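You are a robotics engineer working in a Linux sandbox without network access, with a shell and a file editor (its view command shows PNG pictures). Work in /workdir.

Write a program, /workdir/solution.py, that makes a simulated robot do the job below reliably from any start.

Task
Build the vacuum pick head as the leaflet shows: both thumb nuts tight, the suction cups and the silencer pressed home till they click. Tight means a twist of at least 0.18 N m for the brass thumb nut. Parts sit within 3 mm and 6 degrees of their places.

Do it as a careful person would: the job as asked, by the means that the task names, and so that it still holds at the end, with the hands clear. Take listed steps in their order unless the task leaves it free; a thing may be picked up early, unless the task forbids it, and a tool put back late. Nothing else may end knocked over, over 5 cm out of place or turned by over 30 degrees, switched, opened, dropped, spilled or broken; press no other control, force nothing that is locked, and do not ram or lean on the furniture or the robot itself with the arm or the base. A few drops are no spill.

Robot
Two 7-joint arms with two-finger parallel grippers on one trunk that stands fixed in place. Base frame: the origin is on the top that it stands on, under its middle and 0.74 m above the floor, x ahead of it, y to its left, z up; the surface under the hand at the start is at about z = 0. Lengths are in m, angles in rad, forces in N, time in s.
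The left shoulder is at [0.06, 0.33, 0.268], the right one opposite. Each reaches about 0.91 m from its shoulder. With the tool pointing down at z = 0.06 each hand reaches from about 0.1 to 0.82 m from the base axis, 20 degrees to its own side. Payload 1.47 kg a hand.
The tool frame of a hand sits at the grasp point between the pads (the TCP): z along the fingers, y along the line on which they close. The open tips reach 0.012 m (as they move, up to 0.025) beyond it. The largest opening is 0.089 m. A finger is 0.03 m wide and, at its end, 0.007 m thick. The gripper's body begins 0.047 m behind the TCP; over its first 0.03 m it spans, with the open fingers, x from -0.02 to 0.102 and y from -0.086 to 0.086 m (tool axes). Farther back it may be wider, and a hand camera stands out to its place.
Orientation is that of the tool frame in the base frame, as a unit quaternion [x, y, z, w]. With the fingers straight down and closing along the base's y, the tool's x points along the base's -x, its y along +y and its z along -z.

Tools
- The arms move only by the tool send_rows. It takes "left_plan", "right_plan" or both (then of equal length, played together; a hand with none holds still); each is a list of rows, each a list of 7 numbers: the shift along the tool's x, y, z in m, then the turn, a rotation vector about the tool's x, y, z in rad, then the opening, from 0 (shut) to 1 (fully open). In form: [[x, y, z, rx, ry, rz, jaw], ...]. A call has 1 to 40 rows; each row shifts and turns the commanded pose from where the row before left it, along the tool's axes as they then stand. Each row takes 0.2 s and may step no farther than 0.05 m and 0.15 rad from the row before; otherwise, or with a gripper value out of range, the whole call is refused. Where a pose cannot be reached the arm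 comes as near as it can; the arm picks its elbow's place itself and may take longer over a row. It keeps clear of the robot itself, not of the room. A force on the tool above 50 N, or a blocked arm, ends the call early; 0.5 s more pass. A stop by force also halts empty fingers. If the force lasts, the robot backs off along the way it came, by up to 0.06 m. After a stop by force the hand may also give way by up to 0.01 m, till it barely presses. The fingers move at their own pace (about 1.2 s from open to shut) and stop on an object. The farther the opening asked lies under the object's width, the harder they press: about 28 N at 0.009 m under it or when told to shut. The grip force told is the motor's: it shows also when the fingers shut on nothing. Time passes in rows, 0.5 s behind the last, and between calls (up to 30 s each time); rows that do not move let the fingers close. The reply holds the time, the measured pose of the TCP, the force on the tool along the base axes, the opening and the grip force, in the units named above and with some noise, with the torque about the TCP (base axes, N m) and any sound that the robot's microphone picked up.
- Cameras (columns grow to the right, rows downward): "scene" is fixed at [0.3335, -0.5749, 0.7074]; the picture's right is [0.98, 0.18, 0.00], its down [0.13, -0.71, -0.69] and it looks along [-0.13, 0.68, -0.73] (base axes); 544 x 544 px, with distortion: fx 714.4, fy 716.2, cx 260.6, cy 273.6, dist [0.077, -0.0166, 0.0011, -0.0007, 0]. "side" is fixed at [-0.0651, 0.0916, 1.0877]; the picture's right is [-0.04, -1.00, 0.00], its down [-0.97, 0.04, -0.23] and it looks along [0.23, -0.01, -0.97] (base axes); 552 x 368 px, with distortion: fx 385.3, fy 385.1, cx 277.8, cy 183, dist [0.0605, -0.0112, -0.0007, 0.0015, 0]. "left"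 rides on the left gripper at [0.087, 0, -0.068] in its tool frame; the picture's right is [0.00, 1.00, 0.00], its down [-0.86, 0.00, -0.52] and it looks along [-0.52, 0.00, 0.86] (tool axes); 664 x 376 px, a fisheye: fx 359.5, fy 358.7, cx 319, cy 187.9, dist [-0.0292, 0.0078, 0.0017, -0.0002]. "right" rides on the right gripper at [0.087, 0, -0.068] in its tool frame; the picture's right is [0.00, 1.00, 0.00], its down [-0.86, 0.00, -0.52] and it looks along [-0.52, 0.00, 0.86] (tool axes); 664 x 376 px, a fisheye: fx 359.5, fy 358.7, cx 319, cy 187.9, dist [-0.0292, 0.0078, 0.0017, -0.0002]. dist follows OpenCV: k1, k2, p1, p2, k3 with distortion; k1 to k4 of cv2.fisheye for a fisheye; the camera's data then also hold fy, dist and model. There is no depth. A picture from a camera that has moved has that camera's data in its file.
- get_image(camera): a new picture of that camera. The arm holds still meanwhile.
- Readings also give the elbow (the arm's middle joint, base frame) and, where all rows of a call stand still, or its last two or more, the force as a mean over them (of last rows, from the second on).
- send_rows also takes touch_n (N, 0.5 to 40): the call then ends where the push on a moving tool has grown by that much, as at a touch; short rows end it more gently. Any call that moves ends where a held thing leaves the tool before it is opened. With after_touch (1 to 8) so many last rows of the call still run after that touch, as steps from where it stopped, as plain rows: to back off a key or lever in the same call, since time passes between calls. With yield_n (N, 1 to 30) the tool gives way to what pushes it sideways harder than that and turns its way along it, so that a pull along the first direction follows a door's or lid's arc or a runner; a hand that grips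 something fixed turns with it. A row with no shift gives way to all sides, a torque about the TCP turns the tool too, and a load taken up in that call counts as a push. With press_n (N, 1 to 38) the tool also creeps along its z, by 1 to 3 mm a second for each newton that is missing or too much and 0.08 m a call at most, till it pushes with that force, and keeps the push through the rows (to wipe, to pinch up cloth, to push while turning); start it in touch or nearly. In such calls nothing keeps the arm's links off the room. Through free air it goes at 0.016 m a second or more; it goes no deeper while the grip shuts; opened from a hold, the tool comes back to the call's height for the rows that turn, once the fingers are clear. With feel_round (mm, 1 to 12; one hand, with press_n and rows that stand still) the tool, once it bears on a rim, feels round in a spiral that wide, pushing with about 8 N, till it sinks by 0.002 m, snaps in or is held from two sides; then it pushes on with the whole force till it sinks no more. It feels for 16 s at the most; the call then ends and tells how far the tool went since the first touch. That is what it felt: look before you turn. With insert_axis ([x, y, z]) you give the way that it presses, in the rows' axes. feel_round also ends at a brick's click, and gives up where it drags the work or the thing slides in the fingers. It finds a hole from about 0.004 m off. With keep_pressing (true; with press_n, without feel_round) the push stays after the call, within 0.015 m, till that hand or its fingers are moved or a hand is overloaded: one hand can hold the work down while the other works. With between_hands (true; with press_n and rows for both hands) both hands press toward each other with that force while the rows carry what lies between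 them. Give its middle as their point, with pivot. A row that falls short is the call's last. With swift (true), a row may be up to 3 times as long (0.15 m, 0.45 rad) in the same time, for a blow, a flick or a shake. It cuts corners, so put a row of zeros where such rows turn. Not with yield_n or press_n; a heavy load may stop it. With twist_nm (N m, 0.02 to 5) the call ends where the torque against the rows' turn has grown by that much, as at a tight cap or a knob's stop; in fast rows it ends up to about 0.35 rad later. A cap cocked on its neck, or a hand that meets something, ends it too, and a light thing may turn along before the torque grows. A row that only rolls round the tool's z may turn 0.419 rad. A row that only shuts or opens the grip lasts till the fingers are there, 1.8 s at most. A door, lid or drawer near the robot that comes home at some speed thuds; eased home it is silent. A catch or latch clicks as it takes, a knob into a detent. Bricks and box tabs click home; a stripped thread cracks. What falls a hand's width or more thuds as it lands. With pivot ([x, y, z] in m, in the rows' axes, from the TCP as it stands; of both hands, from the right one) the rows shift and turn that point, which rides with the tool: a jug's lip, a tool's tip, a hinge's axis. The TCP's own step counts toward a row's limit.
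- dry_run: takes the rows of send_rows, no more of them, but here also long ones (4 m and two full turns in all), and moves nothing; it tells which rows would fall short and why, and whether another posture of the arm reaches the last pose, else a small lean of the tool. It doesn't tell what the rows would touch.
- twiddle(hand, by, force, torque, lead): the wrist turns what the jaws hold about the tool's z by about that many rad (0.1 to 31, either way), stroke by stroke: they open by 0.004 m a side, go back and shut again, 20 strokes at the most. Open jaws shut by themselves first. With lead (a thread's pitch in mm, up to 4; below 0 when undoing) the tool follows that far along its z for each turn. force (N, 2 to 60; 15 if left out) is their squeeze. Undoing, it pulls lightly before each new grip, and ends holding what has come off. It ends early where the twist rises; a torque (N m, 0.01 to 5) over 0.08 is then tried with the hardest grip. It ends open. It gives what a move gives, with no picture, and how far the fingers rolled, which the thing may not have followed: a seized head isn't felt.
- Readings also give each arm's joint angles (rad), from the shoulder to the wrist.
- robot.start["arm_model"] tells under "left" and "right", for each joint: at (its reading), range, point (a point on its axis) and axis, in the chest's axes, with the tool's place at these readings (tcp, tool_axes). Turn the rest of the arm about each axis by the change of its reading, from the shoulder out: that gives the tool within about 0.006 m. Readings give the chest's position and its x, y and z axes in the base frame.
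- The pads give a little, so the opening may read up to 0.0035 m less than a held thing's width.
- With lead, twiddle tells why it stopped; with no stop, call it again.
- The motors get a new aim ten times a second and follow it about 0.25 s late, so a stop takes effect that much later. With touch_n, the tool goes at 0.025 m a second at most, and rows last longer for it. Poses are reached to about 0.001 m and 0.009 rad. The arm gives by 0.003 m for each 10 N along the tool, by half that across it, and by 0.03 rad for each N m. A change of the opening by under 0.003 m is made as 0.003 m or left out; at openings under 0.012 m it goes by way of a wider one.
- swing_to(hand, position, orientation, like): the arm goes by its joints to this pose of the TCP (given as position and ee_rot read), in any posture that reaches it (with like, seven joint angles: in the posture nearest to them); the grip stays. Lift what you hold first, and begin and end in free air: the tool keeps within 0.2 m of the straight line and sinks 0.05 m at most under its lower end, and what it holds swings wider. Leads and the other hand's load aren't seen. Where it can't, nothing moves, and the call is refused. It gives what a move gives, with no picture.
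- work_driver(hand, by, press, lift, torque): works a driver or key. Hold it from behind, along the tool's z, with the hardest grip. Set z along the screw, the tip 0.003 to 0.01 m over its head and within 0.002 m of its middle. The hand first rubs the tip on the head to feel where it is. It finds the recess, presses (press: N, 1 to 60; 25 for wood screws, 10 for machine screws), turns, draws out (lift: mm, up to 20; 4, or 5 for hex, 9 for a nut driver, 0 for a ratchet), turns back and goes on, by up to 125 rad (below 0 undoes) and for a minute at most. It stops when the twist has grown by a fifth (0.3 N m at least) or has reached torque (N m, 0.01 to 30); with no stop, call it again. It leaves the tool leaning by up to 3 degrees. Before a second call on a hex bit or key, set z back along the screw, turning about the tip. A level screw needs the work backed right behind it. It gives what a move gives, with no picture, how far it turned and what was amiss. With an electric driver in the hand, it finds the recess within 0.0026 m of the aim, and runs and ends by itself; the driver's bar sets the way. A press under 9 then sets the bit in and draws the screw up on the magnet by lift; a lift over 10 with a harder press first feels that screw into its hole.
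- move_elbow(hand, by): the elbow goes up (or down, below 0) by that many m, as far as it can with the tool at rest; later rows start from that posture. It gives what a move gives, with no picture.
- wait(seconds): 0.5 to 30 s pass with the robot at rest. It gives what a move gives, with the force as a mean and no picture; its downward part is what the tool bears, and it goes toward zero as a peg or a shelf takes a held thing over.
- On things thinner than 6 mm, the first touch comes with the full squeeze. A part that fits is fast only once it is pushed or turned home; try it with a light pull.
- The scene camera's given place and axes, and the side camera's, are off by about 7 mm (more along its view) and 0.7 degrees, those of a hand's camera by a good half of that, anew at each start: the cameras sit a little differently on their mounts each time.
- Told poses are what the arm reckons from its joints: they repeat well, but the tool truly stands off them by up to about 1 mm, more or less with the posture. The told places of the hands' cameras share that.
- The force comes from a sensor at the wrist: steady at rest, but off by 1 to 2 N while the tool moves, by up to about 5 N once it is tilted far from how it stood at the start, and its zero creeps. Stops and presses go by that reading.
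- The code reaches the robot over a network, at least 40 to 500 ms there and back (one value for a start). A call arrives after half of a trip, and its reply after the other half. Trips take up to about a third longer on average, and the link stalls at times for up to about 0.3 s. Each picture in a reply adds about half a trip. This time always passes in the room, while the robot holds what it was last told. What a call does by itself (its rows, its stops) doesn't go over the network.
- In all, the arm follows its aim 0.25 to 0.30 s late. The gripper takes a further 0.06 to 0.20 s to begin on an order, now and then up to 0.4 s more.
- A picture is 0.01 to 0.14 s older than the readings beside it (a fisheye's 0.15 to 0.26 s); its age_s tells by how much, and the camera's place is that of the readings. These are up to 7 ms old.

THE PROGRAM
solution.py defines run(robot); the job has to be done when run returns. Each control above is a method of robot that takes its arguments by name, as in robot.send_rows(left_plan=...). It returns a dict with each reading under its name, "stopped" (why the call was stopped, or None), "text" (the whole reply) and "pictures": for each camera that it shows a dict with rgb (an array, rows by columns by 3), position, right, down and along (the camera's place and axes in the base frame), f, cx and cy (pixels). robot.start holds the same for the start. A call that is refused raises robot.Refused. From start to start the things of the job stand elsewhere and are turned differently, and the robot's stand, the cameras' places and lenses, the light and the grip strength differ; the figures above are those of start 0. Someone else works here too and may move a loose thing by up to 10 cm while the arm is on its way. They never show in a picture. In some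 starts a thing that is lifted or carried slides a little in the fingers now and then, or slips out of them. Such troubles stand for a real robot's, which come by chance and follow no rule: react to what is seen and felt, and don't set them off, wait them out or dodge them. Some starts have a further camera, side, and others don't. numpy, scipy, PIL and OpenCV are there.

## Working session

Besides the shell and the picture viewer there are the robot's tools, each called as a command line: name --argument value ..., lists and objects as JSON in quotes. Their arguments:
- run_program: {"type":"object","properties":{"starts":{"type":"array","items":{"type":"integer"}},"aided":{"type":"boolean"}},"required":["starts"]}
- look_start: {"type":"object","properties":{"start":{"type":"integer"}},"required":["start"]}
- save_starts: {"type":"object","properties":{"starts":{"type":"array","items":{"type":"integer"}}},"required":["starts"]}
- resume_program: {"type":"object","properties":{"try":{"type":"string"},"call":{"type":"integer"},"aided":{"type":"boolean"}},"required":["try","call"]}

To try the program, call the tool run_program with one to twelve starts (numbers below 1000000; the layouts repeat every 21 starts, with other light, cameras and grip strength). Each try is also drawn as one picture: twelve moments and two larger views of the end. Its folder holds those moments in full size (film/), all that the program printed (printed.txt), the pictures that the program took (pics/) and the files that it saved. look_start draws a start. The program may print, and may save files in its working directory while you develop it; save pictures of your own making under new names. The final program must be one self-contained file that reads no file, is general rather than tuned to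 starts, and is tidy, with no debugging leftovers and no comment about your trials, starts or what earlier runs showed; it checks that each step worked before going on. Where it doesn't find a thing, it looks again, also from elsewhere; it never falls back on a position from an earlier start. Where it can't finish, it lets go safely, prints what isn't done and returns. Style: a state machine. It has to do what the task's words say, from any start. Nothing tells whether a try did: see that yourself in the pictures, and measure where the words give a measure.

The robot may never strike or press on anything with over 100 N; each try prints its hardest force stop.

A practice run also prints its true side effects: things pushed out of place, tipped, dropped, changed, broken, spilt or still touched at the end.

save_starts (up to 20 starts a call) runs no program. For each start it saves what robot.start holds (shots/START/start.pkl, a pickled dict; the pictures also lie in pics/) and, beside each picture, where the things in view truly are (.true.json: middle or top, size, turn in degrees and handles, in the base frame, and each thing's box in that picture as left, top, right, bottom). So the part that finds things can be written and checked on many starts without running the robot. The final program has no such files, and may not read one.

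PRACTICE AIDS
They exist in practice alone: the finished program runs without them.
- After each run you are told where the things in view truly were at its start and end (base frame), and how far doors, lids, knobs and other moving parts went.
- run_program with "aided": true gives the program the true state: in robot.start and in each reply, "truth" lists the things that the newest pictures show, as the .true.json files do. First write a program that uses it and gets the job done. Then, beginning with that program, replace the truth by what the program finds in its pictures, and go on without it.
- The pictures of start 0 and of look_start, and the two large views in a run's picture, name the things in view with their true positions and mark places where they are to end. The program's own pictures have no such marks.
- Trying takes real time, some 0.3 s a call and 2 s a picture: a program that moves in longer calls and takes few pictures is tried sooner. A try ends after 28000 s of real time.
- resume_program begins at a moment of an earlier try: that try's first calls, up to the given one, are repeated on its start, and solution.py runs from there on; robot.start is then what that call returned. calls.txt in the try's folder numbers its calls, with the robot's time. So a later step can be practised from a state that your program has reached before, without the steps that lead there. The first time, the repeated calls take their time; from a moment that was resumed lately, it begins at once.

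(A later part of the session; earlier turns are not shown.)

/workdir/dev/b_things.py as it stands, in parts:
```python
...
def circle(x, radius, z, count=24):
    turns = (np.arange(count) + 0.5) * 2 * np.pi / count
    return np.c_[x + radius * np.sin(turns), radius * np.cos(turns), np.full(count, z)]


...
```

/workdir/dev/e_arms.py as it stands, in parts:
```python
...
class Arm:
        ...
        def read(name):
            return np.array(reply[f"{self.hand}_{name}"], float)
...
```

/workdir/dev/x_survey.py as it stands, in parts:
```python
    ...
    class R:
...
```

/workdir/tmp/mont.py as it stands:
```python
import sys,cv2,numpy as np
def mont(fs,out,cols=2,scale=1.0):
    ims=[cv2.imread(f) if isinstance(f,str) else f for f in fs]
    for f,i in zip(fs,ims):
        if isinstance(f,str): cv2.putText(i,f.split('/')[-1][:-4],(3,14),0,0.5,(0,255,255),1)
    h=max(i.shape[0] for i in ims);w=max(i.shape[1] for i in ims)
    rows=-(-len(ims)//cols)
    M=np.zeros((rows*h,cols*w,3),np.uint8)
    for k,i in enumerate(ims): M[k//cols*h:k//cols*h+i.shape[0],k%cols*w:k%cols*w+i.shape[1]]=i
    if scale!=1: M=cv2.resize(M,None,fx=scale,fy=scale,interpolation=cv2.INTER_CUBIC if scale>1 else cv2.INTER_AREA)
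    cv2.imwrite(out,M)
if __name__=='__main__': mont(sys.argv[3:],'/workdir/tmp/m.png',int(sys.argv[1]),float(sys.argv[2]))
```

run_program --starts '[31,33,34,35,36,37,38,39,40,41]' --aided true

```text
start 31: the program ran to its end; ended at 50 s after 36 calls; force stops 0; side effects: none; picture: runs/010_start31/film.png
truly, at the start (base frame, m): sintered filter middle [0.204, 0.29, 0.007], turned 122.0 degrees; hard gasket middle [0.225, -0.583, 0.016], turned 91.0 degrees; cup plate middle [0.389, -0.561, 0.01], turned -78.0 degrees; brass thumb nut middle [0.289, -0.047, 0.008], turned 111.0 degrees; brass thumb nut middle [0.284, 0.062, 0.008], turned -112.0 degrees; suction cup middle [0.151, -0.197, 0.012], turned 169.0 degrees; suction cup middle [0.219, 0.103, 0.012], turned 7.0 degrees; suction cup middle [0.391, -0.172, 0.012], turned -4.0 degrees; suction cup middle [0.05, 0.124, 0.012], turned 39.0 degrees; suction cup middle [0.309, 0.145, 0.012], turned -96.0 degrees; plug-in silencer middle [0.061, 0.052, 0.02], turned -180.0 degrees; vacuum manifold middle [0.24, -0.234, 0.024], turned 90.0 degrees; peg board middle [0.15, 0.075, 0.011], turned 90.0 degrees
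truly, at the end (base frame, m): sintered filter middle [0.204, 0.29, 0.007], turned 122.0 degrees; hard gasket middle [0.225, -0.583, 0.016], turned 91.0 degrees; cup plate middle [0.389, -0.561, 0.01], turned -78.0 degrees; brass thumb nut middle [0.289, -0.047, 0.008], turned 111.0 degrees; brass thumb nut middle [0.284, 0.062, 0.008], turned -112.0 degrees; suction cup middle [0.151, -0.197, 0.012], turned 169.0 degrees; suction cup middle [0.219, 0.103, 0.012], turned 7.0 degrees; suction cup middle [0.391, -0.172, 0.012], turned -4.0 degrees; suction cup middle [0.05, 0.124, 0.012], turned 39.0 degrees; suction cup middle [0.309, 0.145, 0.012], turned -96.0 degrees; plug-in silencer middle [0.061, 0.052, 0.02], turned -180.0 degrees; peg board middle [0.15, 0.075, 0.011], turned 90.0 degrees; vacuum manifold middle [0.24, -0.234, 0.024], turned 90.0 degrees; pick head leaflet middle [-0.132, -0.284, 0.133], turned 83.0 degrees
[2, 1, 1, 1, 1, 1, 1, 1, 1, 1] 49.8

start 33: the program ran to its end; ended at 43 s after 35 calls; force stops 0; side effects: none; picture: runs/010_start33/film.png
truly, at the start (base frame, m): sintered filter middle [0.303, 0.26, 0.007], turned 119.0 degrees; hard gasket middle [0.232, -0.056, 0.016], turned 117.0 degrees; cup plate middle [0.14, -0.071, 0.024], turned 96.0 degrees; brass thumb nut middle [0.116, 0.178, 0.008], turned -121.0 degrees; brass thumb nut middle [0.291, 0.633, 0.008], turned 129.0 degrees; suction cup middle [0.149, 0.541, 0.007], turned -71.0 degrees; suction cup middle [0.335, 0.336, 0.012], turned 89.0 degrees; suction cup middle [0.314, 0.48, 0.012], turned -29.0 degrees; suction cup middle [0.322, 0.558, 0.012], turned -153.0 degrees; suction cup middle [0.292, 0.42, 0.012], turned 135.0 degrees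; plug-in silencer middle [0.029, 0.665, 0.02], turned 113.0 degrees; peg board middle [0.105, 0.623, 0.011], turned 90.0 degrees; plate rest middle [0.192, -0.077, 0.007], turned 117.0 degrees; vacuum manifold middle [0.19, 0.265, 0.024], turned 90.0 degrees; pick head leaflet middle [-0.15, 0.383, 0.133], turned 94.0 degrees
truly, at the end (base frame, m): sintered filter middle [0.303, 0.26, 0.007], turned 119.0 degrees; hard gasket middle [0.232, -0.056, 0.016], turned 117.0 degrees; cup plate middle [0.14, -0.071, 0.024], turned 96.0 degrees; brass thumb nut middle [0.116, 0.178, 0.008], turned -121.0 degrees; brass thumb nut middle [0.291, 0.633, 0.008], turned 129.0 degrees; suction cup middle [0.149, 0.541, 0.007], turned -71.0 degrees; suction cup middle [0.335, 0.336, 0.012], turned 89.0 degrees; suction cup middle [0.314, 0.48, 0.012], turned -29.0 degrees; suction cup middle [0.322, 0.558, 0.012], turned -153.0 degrees; suction cup middle [0.292, 0.42, 0.012], turned 135.0 degrees; plug-in silencer middle [0.029, 0.665, 0.02], turned 113.0 degrees; plate rest middle [0.192, -0.077, 0.007], turned 117.0 degrees; vacuum manifold middle [0.19, 0.265, 0.024], turned 90.0 degrees
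[1, 1, 1, 1, 1, 1, 1, 1, 1, 1] 42.4

start 34: the program ran to its end; ended at 50 s after 35 calls; force stops 0; side effects: none; picture: runs/010_start34/film.png
truly, at the start (base frame, m): sintered filter middle [0.06, -0.496, 0.007], turned 52.0 degrees; hard gasket middle [0.11, 0.109, 0.016], turned -81.0 degrees; cup plate middle [0.231, 0.167, 0.023], turned -92.0 degrees; brass thumb nut middle [0.26, -0.169, 0.008], turned 9.0 degrees; brass thumb nut middle [0.33, -0.378, 0.008], turned 5.0 degrees; suction cup middle [-0.011, -0.219, 0.012], turned -82.0 degrees; suction cup middle [0.105, -0.234, 0.012], turned -57.0 degrees; suction cup middle [0.146, -0.415, 0.012], turned 83.0 degrees; suction cup middle [0.301, -0.537, 0.012], turned -148.0 degrees; suction cup middle [0.265, -0.634, 0.012], turned -96.0 degrees; plug-in silencer middle [0.302, -0.612, 0.02], turned 57.0 degrees; pick head leaflet middle [0.468, -0.187, 0.133], turned -90.0 degrees; vacuum manifold middle [0.16, -0.166, 0.024], turned -90.0 degrees; plate rest middle [0.154, 0.116, 0.007], turned -81.0 degrees; peg board middle [0.232, -0.5, 0.011], turned -90.0 degrees
truly, at the end (base frame, m): sintered filter middle [0.06, -0.496, 0.007], turned 52.0 degrees; hard gasket middle [0.11, 0.109, 0.016], turned -81.0 degrees; cup plate middle [0.231, 0.167, 0.023], turned -92.0 degrees; brass thumb nut middle [0.26, -0.169, 0.008], turned 9.0 degrees; brass thumb nut middle [0.33, -0.378, 0.008], turned 5.0 degrees; suction cup middle [-0.011, -0.219, 0.012], turned -82.0 degrees; suction cup middle [0.105, -0.234, 0.012], turned -57.0 degrees; suction cup middle [0.146, -0.415, 0.012], turned 83.0 degrees; suction cup middle [0.301, -0.537, 0.012], turned -148.0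 degrees; suction cup middle [0.265, -0.634, 0.012], turned -96.0 degrees; plug-in silencer middle [0.302, -0.612, 0.02], turned 57.0 degrees; vacuum manifold middle [0.16, -0.166, 0.024], turned -90.0 degrees; plate rest middle [0.154, 0.116, 0.007], turned -81.0 degrees; pick head leaflet middle [0.468, -0.187, 0.133], turned -90.0 degrees
[1, 1, 1, 1, 1, 1, 1, 1, 1, 1] 49.3

start 35: the program ran to its end; ended at 47 s after 36 calls; force stops 0; side effects: none; picture: runs/010_start35/film.png
truly, at the start (base frame, m): sintered filter middle [0.208, 0.075, 0.007], turned -121.0 degrees; hard gasket middle [0.285, -0.48, 0.016], turned 98.0 degrees; cup plate middle [0.196, -0.492, 0.024], turned 98.0 degrees; brass thumb nut middle [0.032, -0.136, 0.008], turned 113.0 degrees; brass thumb nut middle [0.26, -0.045, 0.008], turned 4.0 degrees; suction cup middle [0.165, -0.021, 0.012], turned 132.0 degrees; suction cup middle [0.282, -0.215, 0.012], turned -89.0 degrees; suction cup middle [0.016, 0.104, 0.012], turned 21.0 degrees; suction cup middle [0.14, 0.137, 0.012], turned -147.0 degrees; suction cup middle [0.3, 0.008, 0.012], turned 55.0 degrees; plug-in silencer middle [0.171, 0.214, 0.02], turned -117.0 degrees; plate rest middle [0.241, -0.486, 0.007], turned 98.0 degrees; vacuum manifold middle [0.19, -0.185, 0.024], turned 90.0 degrees
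truly, at the end (base frame, m): sintered filter middle [0.208, 0.075, 0.007], turned -121.0 degrees; hard gasket middle [0.285, -0.48, 0.016], turned 98.0 degrees; cup plate middle [0.196, -0.492, 0.024], turned 98.0 degrees; brass thumb nut middle [0.032, -0.136, 0.008], turned 113.0 degrees; brass thumb nut middle [0.26, -0.045, 0.008], turned 4.0 degrees; suction cup middle [0.165, -0.021, 0.012], turned 132.0 degrees; suction cup middle [0.282, -0.215, 0.012], turned -89.0 degrees; suction cup middle [0.016, 0.104, 0.012], turned 21.0 degrees; suction cup middle [0.14, 0.137, 0.012], turned -147.0 degrees; suction cup middle [0.3, 0.008, 0.012], turned 55.0 degrees; plug-in silencer middle [0.171, 0.214, 0.02], turned -117.0 degrees; vacuum manifold middle [0.19, -0.185, 0.024], turned 90.0 degrees; peg board middle [0.1, 0.125, 0.011], turned 90.0 degrees; dispenser pump middle [0.065, 0.76, 0.064], turned 90.0 degrees; pump stand middle [0.065, 0.76, 0.04], turned 90.0 degrees
[2, 1, 1, 1, 1, 1, 1, 1, 1, 1] 47.1

start 36: the program ran to its end; ended at 46 s after 35 calls; force stops 0; side effects: none; picture: runs/010_start36/film.png
truly, at the start (base frame, m): sintered filter middle [0.173, -0.43, 0.007], turned -105.0 degrees; hard gasket middle [0.18, 0.347, 0.016], turned -91.0 degrees; cup plate middle [0.331, 0.389, 0.017], turned -89.0 degrees; brass thumb nut middle [0.082, -0.053, 0.008], turned -32.0 degrees; brass thumb nut middle [0.054, -0.225, 0.008], turned -63.0 degrees; suction cup middle [0.216, -0.268, 0.012], turned 141.0 degrees; suction cup middle [0.294, -0.322, 0.012], turned 36.0 degrees; suction cup middle [0.272, -0.016, 0.012], turned -107.0 degrees; suction cup middle [0.297, -0.093, 0.012], turned 91.0 degrees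; suction cup middle [0.009, -0.112, 0.012], turned -158.0 degrees; plug-in silencer middle [0.089, -0.151, 0.02], turned -79.0 degrees; pick head leaflet middle [0.503, -0.035, 0.133], turned -80.0 degrees; peg board middle [0.25, -0.275, 0.011], turned -90.0 degrees
truly, at the end (base frame, m): sintered filter middle [0.173, -0.43, 0.007], turned -105.0 degrees; hard gasket middle [0.18, 0.347, 0.016], turned -91.0 degrees; cup plate middle [0.331, 0.389, 0.017], turned -89.0 degrees; brass thumb nut middle [0.082, -0.053, 0.008], turned -32.0 degrees; brass thumb nut middle [0.054, -0.225, 0.008], turned -63.0 degrees; suction cup middle [0.216, -0.268, 0.012], turned 141.0 degrees; suction cup middle [0.294, -0.322, 0.012], turned 36.0 degrees; suction cup middle [0.272, -0.016, 0.012], turned -107.0 degrees; suction cup middle [0.297, -0.093, 0.012], turned 91.0 degrees; suction cup middle [0.009, -0.112, 0.012], turned -158.0 degrees; plug-in silencer middle [0.089, -0.151, 0.02], turned -79.0 degrees; vacuum manifold middle [0.16, 0.034, 0.024], turned -90.0 degrees; pick head leaflet middle [0.503, -0.035, 0.133], turned -80.0 degrees; peg board middle [0.25, -0.275, 0.011], turned -90.0 degrees
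[1, 1, 1, 1, 1, 1, 1, 1, 1, 1] 45.6

start 37: the program ran to its end; ended at 42 s after 35 calls; force stops 0; side effects: none; picture: runs/010_start37/film.png
truly, at the start (base frame, m): sintered filter middle [0.121, -0.716, 0.007], turned 48.0 degrees; hard gasket middle [0.129, 0.064, 0.016], turned -97.0 degrees; cup plate middle [0.238, 0.085, 0.024], turned 86.0 degrees; brass thumb nut middle [0.059, -0.246, 0.008], turned -69.0 degrees; brass thumb nut middle [0.117, -0.562, 0.008], turned 72.0 degrees; suction cup middle [0.114, -0.25, 0.012], turned -13.0 degrees; suction cup middle [0.211, -0.717, 0.012], turned 39.0 degrees; suction cup middle [0.229, -0.716, 0.012], turned 97.0 degrees; suction cup middle [0.336, -0.683, 0.012], turned -23.0 degrees; suction cup middle [0.043, -0.647, 0.012], turned -44.0 degrees; plug-in silencer middle [0.058, -0.496, 0.02], turned -152.0 degrees; pick head leaflet middle [0.429, -0.135, 0.133], turned -103.0 degrees; peg board middle [0.243, -0.547, 0.011], turned -98.0 degrees; plate rest middle [0.173, 0.059, 0.007], turned -97.0 degrees
truly, at the end (base frame, m): sintered filter middle [0.121, -0.716, 0.007], turned 48.0 degrees; hard gasket middle [0.129, 0.064, 0.016], turned -97.0 degrees; cup plate middle [0.238, 0.085, 0.024], turned 86.0 degrees; brass thumb nut middle [0.059, -0.246, 0.008], turned -69.0 degrees; brass thumb nut middle [0.117, -0.562, 0.008], turned 72.0 degrees; suction cup middle [0.114, -0.25, 0.012], turned -13.0 degrees; suction cup middle [0.211, -0.717, 0.012], turned 39.0 degrees; suction cup middle [0.229, -0.716, 0.012], turned 97.0 degrees; suction cup middle [0.336, -0.683, 0.012], turned -23.0 degrees; suction cup middle [0.043, -0.647, 0.012], turned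 -44.0 degrees; plug-in silencer middle [0.058, -0.496, 0.02], turned -152.0 degrees; plate rest middle [0.173, 0.059, 0.007], turned -97.0 degrees; pick head leaflet middle [0.429, -0.135, 0.133], turned -103.0 degrees; vacuum manifold middle [0.16, -0.265, 0.024], turned -90.0 degrees
[1, 1, 1, 1, 1, 1, 1, 1, 1, 1] 41.4

start 38: the program ran to its end; ended at 48 s after 35 calls; force stops 0; side effects: none; picture: runs/010_start38/film.png
truly, at the start (base frame, m): sintered filter middle [0.217, 0.207, 0.007], turned 95.0 degrees; hard gasket middle [0.058, 0.548, 0.016], turned -63.0 degrees; cup plate middle [0.171, 0.628, 0.021], turned -58.0 degrees; brass thumb nut middle [0.157, -0.087, 0.008], turned 115.0 degrees; brass thumb nut middle [0.385, -0.162, 0.008], turned 24.0 degrees; suction cup middle [0.247, 0.3, 0.012], turned -128.0 degrees; suction cup middle [0.267, 0.101, 0.012], turned 180.0 degrees; suction cup middle [0.312, 0.056, 0.012], turned -114.0 degrees; suction cup middle [0.267, 0.197, 0.012], turned 151.0 degrees; suction cup middle [0.009, -0.146, 0.012], turned -179.0 degrees; plug-in silencer middle [0.343, -0.041, 0.02], turned 167.0 degrees; pick head leaflet middle [0.404, 0.306, 0.133], turned -90.0 degrees; peg board middle [0.25, -0.075, 0.011], turned -90.0 degrees; vacuum manifold middle [0.16, 0.234, 0.024], turned -90.0 degrees; plate rest middle [0.099, 0.568, 0.007], turned -63.0 degrees
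truly, at the end (base frame, m): sintered filter middle [0.217, 0.207, 0.007], turned 95.0 degrees; hard gasket middle [0.058, 0.548, 0.016], turned -63.0 degrees; cup plate middle [0.171, 0.628, 0.021], turned -58.0 degrees; brass thumb nut middle [0.157, -0.087, 0.008], turned 115.0 degrees; brass thumb nut middle [0.385, -0.162, 0.008], turned 24.0 degrees; suction cup middle [0.247, 0.3, 0.012], turned -128.0 degrees; suction cup middle [0.267, 0.101, 0.012], turned 180.0 degrees; suction cup middle [0.312, 0.056, 0.012], turned -114.0 degrees; suction cup middle [0.267, 0.197, 0.012], turned 151.0 degrees; suction cup middle [0.009, -0.146, 0.012], turned -179.0 degrees; plug-in silencer middle [0.343, -0.041, 0.02], turned 167.0 degrees; peg board middle [0.25, -0.075, 0.011], turned -90.0 degrees; vacuum manifold middle [0.16, 0.234, 0.024], turned -90.0 degrees; pick head leaflet middle [0.404, 0.306, 0.133], turned -90.0 degrees
[1, 1, 1, 1, 1, 1, 1, 1, 1, 1] 47.5

start 39: the program ran to its end; ended at 56 s after 36 calls; force stops 0; side effects: none; picture: runs/010_start39/film.png
truly, at the start (base frame, m): sintered filter middle [0.45, -0.193, 0.007], turned 113.0 degrees; hard gasket middle [0.095, 0.542, 0.016], turned -95.0 degrees; cup plate middle [0.27, 0.508, 0.01], turned -87.0 degrees; brass thumb nut middle [0.086, 0.222, 0.008], turned 91.0 degrees; brass thumb nut middle [0.164, -0.101, 0.008], turned 30.0 degrees; suction cup middle [-0.017, -0.119, 0.012], turned 3.0 degrees; suction cup middle [0.044, 0.088, 0.012], turned -28.0 degrees; suction cup middle [0.228, 0.278, 0.012], turned -9.0 degrees; suction cup middle [0.171, -0.021, 0.012], turned -114.0 degrees; suction cup middle [0.326, 0.057, 0.012], turned 81.0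 degrees; plug-in silencer middle [0.1, -0.023, 0.02], turned 155.0 degrees; pick head leaflet middle [0.47, 0.157, 0.133], turned -94.0 degrees; peg board middle [0.25, -0.075, 0.011], turned -90.0 degrees; plate rest middle [0.14, 0.539, 0.007], turned -95.0 degrees; vacuum manifold middle [0.16, 0.235, 0.024], turned -90.0 degrees
truly, at the end (base frame, m): sintered filter middle [0.45, -0.193, 0.007], turned 113.0 degrees; hard gasket middle [0.095, 0.542, 0.016], turned -95.0 degrees; cup plate middle [0.27, 0.508, 0.01], turned -87.0 degrees; brass thumb nut middle [0.086, 0.222, 0.008], turned 91.0 degrees; brass thumb nut middle [0.164, -0.101, 0.008], turned 30.0 degrees; suction cup middle [-0.017, -0.119, 0.012], turned 3.0 degrees; suction cup middle [0.044, 0.088, 0.012], turned -28.0 degrees; suction cup middle [0.228, 0.278, 0.012], turned -9.0 degrees; suction cup middle [0.171, -0.021, 0.012], turned -114.0 degrees; suction cup middle [0.326, 0.057, 0.012], turned 81.0 degrees; plug-in silencer middle [0.1, -0.023, 0.02], turned 155.0 degrees; peg board middle [0.25, -0.075, 0.011], turned -90.0 degrees; vacuum manifold middle [0.16, 0.235, 0.024], turned -90.0 degrees; pick head leaflet middle [0.47, 0.157, 0.133], turned -94.0 degrees
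[2, 1, 1, 1, 1, 1, 1, 1, 1, 1] 55.0

start 40: the program ran to its end; ended at 51 s after 35 calls; force stops 0; side effects: none; picture: runs/010_start40/film.png
truly, at the start (base frame, m): sintered filter middle [0.087, 0.634, 0.007], turned -84.0 degrees; hard gasket middle [0.201, -0.105, 0.016], turned 100.0 degrees; cup plate middle [0.327, -0.041, 0.01], turned -83.0 degrees; brass thumb nut middle [-0.008, 0.186, 0.008], turned -156.0 degrees; brass thumb nut middle [0.261, 0.318, 0.008], turned -152.0 degrees; suction cup middle [0.317, 0.614, 0.012], turned 86.0 degrees; suction cup middle [0.247, 0.659, 0.012], turned 94.0 degrees; suction cup middle [0.003, 0.231, 0.012], turned -161.0 degrees; suction cup middle [0.173, 0.637, 0.028], turned 31.0 degrees; suction cup middle [0.137, 0.67, 0.012], turned -82.0 degrees; plug-in silencer middle [0.025, 0.516, 0.02], turned 133.0 degrees; peg board middle [0.186, 0.576, 0.011], turned 87.0 degrees; vacuum manifold middle [0.19, 0.215, 0.024], turned 90.0 degrees
truly, at the end (base frame, m): sintered filter middle [0.087, 0.634, 0.007], turned -84.0 degrees; hard gasket middle [0.201, -0.105, 0.016], turned 100.0 degrees; cup plate middle [0.327, -0.041, 0.01], turned -83.0 degrees; brass thumb nut middle [-0.008, 0.186, 0.008], turned -156.0 degrees; brass thumb nut middle [0.261, 0.318, 0.008], turned -152.0 degrees; suction cup middle [0.317, 0.614, 0.012], turned 86.0 degrees; suction cup middle [0.247, 0.659, 0.012], turned 94.0 degrees; suction cup middle [0.003, 0.231, 0.012], turned -161.0 degrees; suction cup middle [0.173, 0.637, 0.028], turned 31.0 degrees; suction cup middle [0.137, 0.67, 0.012], turned -82.0 degrees; plug-in silencer middle [0.025, 0.516, 0.02], turned 133.0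 degrees; plate rest middle [0.157, -0.113, 0.007], turned 100.0 degrees; vacuum manifold middle [0.19, 0.215, 0.024], turned 90.0 degrees; pick head leaflet middle [-0.163, 0.142, 0.133], turned 90.0 degrees
[1, 1, 1, 1, 1, 1, 1, 1, 1, 1] 50.1

start 41: the program ran to its end; ended at 57 s after 36 calls; force stops 0; side effects: none; picture: runs/010_start41/film.png
truly, at the start (base frame, m): sintered filter middle [0.022, 0.106, 0.007], turned 148.0 degrees; hard gasket middle [0.12, 0.598, 0.016], turned -103.0 degrees; cup plate middle [0.205, 0.616, 0.024], turned 72.0 degrees; brass thumb nut middle [0.113, -0.19, 0.008], turned 50.0 degrees; brass thumb nut middle [0.211, -0.242, 0.008], turned -116.0 degrees; suction cup middle [0.158, -0.006, 0.012], turned -26.0 degrees; suction cup middle [0.293, 0.236, 0.012], turned 40.0 degrees; suction cup middle [0.329, 0.048, 0.012], turned -47.0 degrees; suction cup middle [0.057, 0.074, 0.025], turned 161.0 degrees; suction cup middle [0.261, 0.078, 0.028], turned -10.0 degrees; plug-in silencer middle [0.062, -0.072, 0.02], turned 146.0 degrees; pick head leaflet middle [0.515, 0.168, 0.133], turned -89.0 degrees; peg board middle [0.269, -0.021, 0.011], turned -92.0 degrees; plate rest middle [0.164, 0.588, 0.007], turned -103.0 degrees; vacuum manifold middle [0.16, 0.235, 0.024], turned -90.0 degrees
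truly, at the end (base frame, m): sintered filter middle [0.022, 0.106, 0.007], turned 148.0 degrees; hard gasket middle [0.12, 0.598, 0.016], turned -103.0 degrees; cup plate middle [0.205, 0.616, 0.024], turned 72.0 degrees; brass thumb nut middle [0.113, -0.19, 0.008], turned 50.0 degrees; brass thumb nut middle [0.211, -0.242, 0.008], turned -116.0 degrees; suction cup middle [0.158, -0.006, 0.012], turned -26.0 degrees; suction cup middle [0.293, 0.236, 0.012], turned 40.0 degrees; suction cup middle [0.329, 0.048, 0.012], turned -47.0 degrees; suction cup middle [0.057, 0.074, 0.025], turned 161.0 degrees; suction cup middle [0.261, 0.078, 0.028], turned -10.0 degrees; plug-in silencer middle [0.062, -0.072, 0.02], turned 146.0 degrees; peg board middle [0.269, -0.021, 0.011], turned -92.0 degrees; vacuum manifold middle [0.16, 0.235, 0.024], turned -90.0 degrees; pick head leaflet middle [0.515, 0.168, 0.133], turned -89.0 degrees
[2, 1, 1, 1, 1, 1, 1, 1, 1, 1] 56.6
```

```bash
cd /workdir
cat > tmp/t9.py <<'E'
exec(open('tmp/lib.py').read())
s=int(sys.argv[1]);L=pickle.load(open(glob.glob(f'runs/0[01][09]_start{s}/log.pkl')[0],'rb'))
mont([l['pic']['rgb'][...,::-1].copy() for l in L],'tmp/m.png',2,1.0)
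E
python tmp/t9.py 31; python tmp/mont.py 1 1 runs/010_start31/film.png; cp tmp/m.png tmp/m1.png;  python tmp/t9.py 31
```

```text
(no output)
```

View /workdir/tmp/m.png

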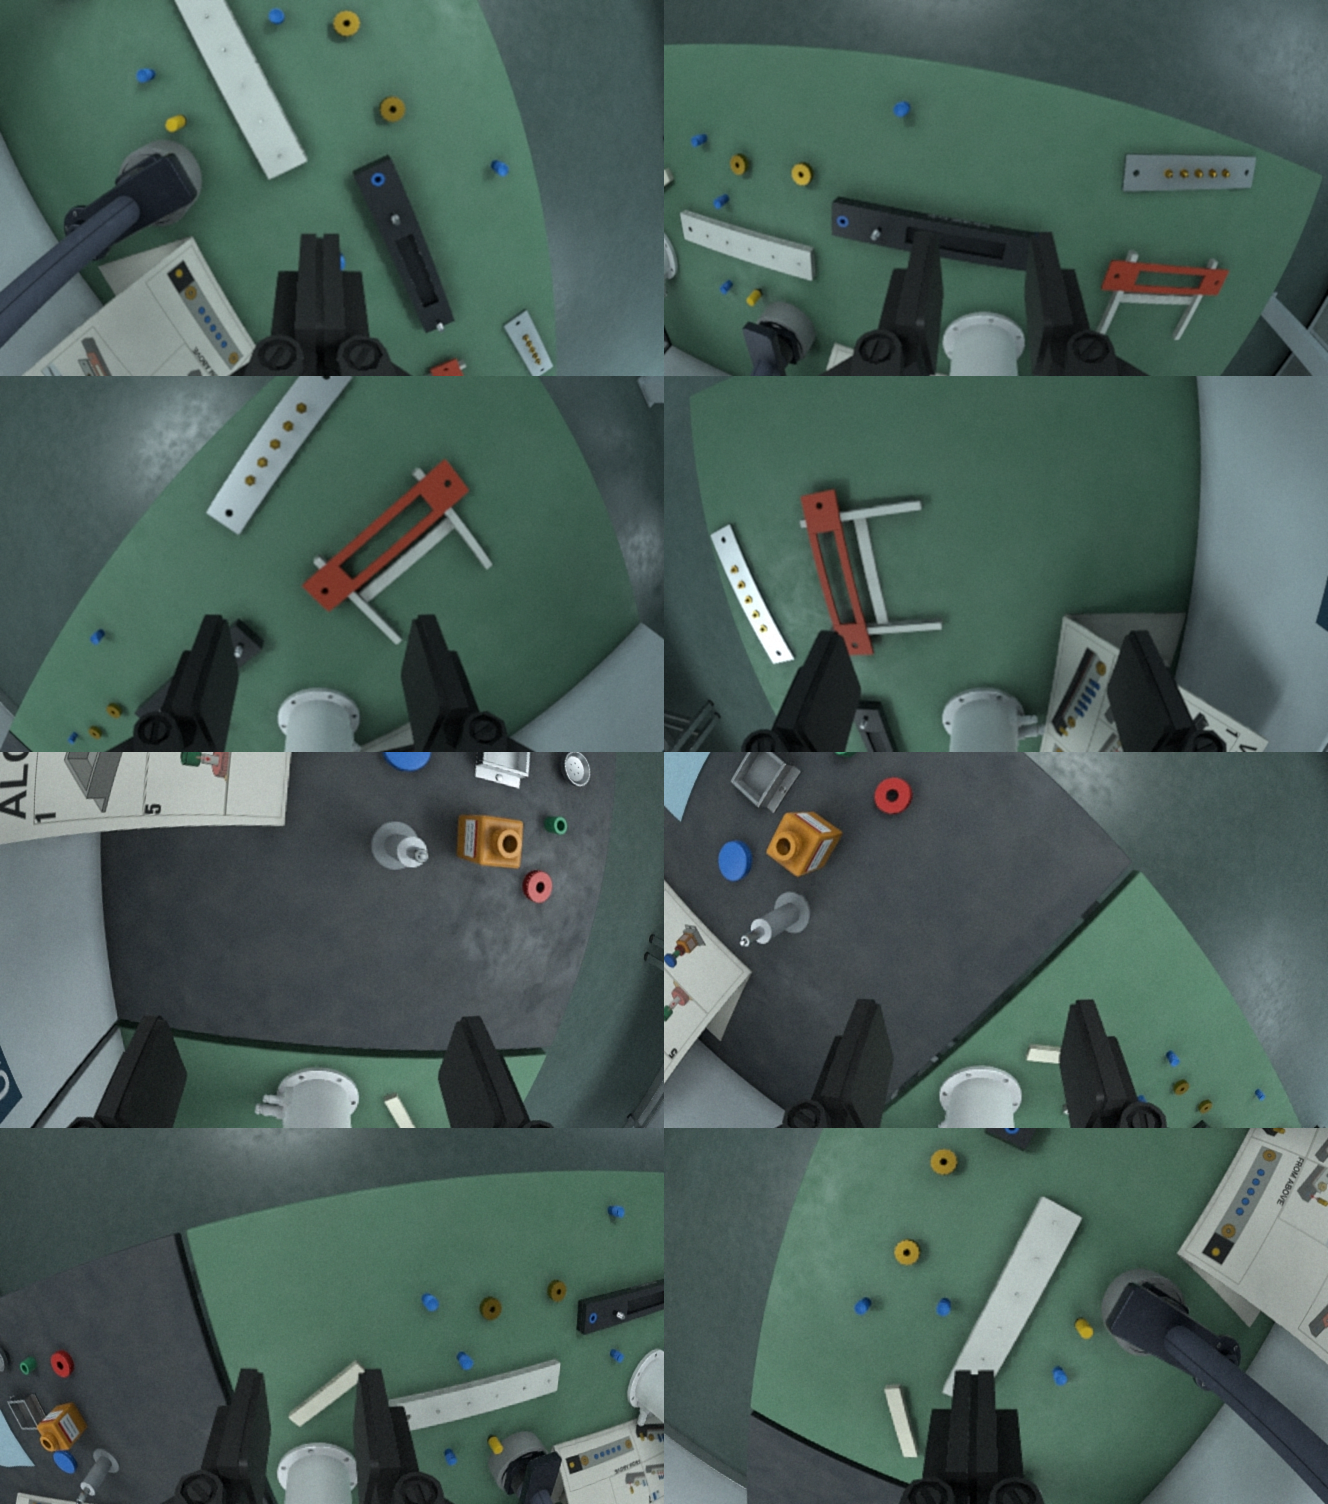

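View /workdir/tmp/m1.png

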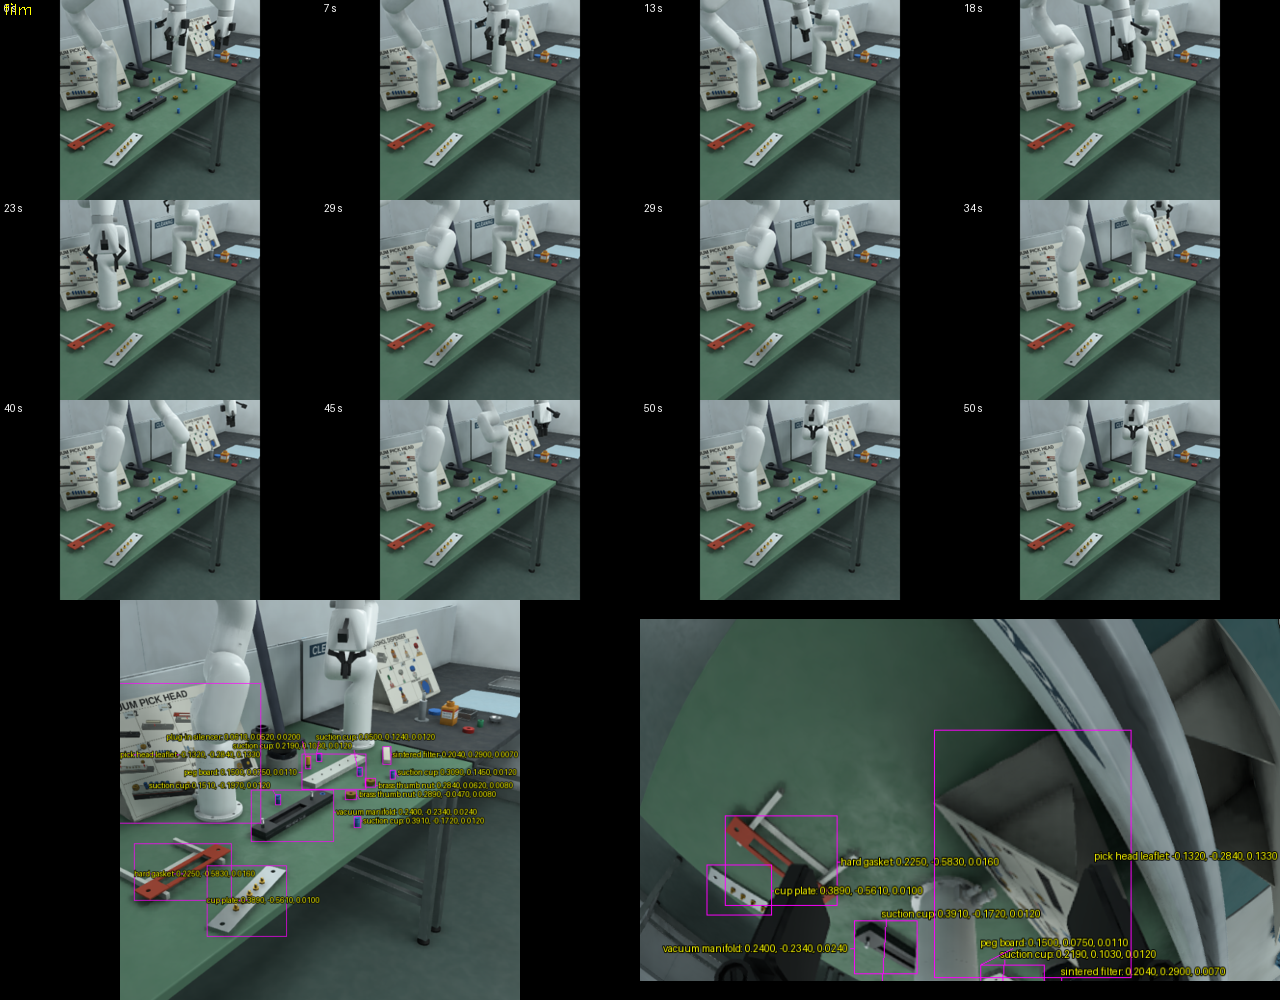

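```bash
cd /workdir; cat > tmp/t10.py <<'E'
exec(open('tmp/lib.py').read())
d=pickle.load(open('shots/31/start.pkl','rb'));p=d['pictures']['scene'];im=p['rgb'][...,::-1].copy()
K=np.array([[p['f'],0,p['cx']],[0,p['fy'],p['cy']],[0,0,1]]);R=np.array([p['right'],p['down'],p['along']])
for z,c in((0,(0,0,255)),(.3,(255,0,0)),(.4,(0,255,0))):
    P=np.c_[np.full(40,-.26),np.linspace(-.5,1,40),np.full(40,z)]
    u=cv2.projectPoints((P-p['position'])@R.T,np.zeros(3),np.zeros(3),K,np.array(p['dist']))[0][:,0]
    for q in u: cv2.circle(im,tuple(q.astype(int).tolist()),2,c,-1)
cv2.imwrite('tmp/m.png',im)
E
python tmp/t10.py
```

```text
(no output)
```

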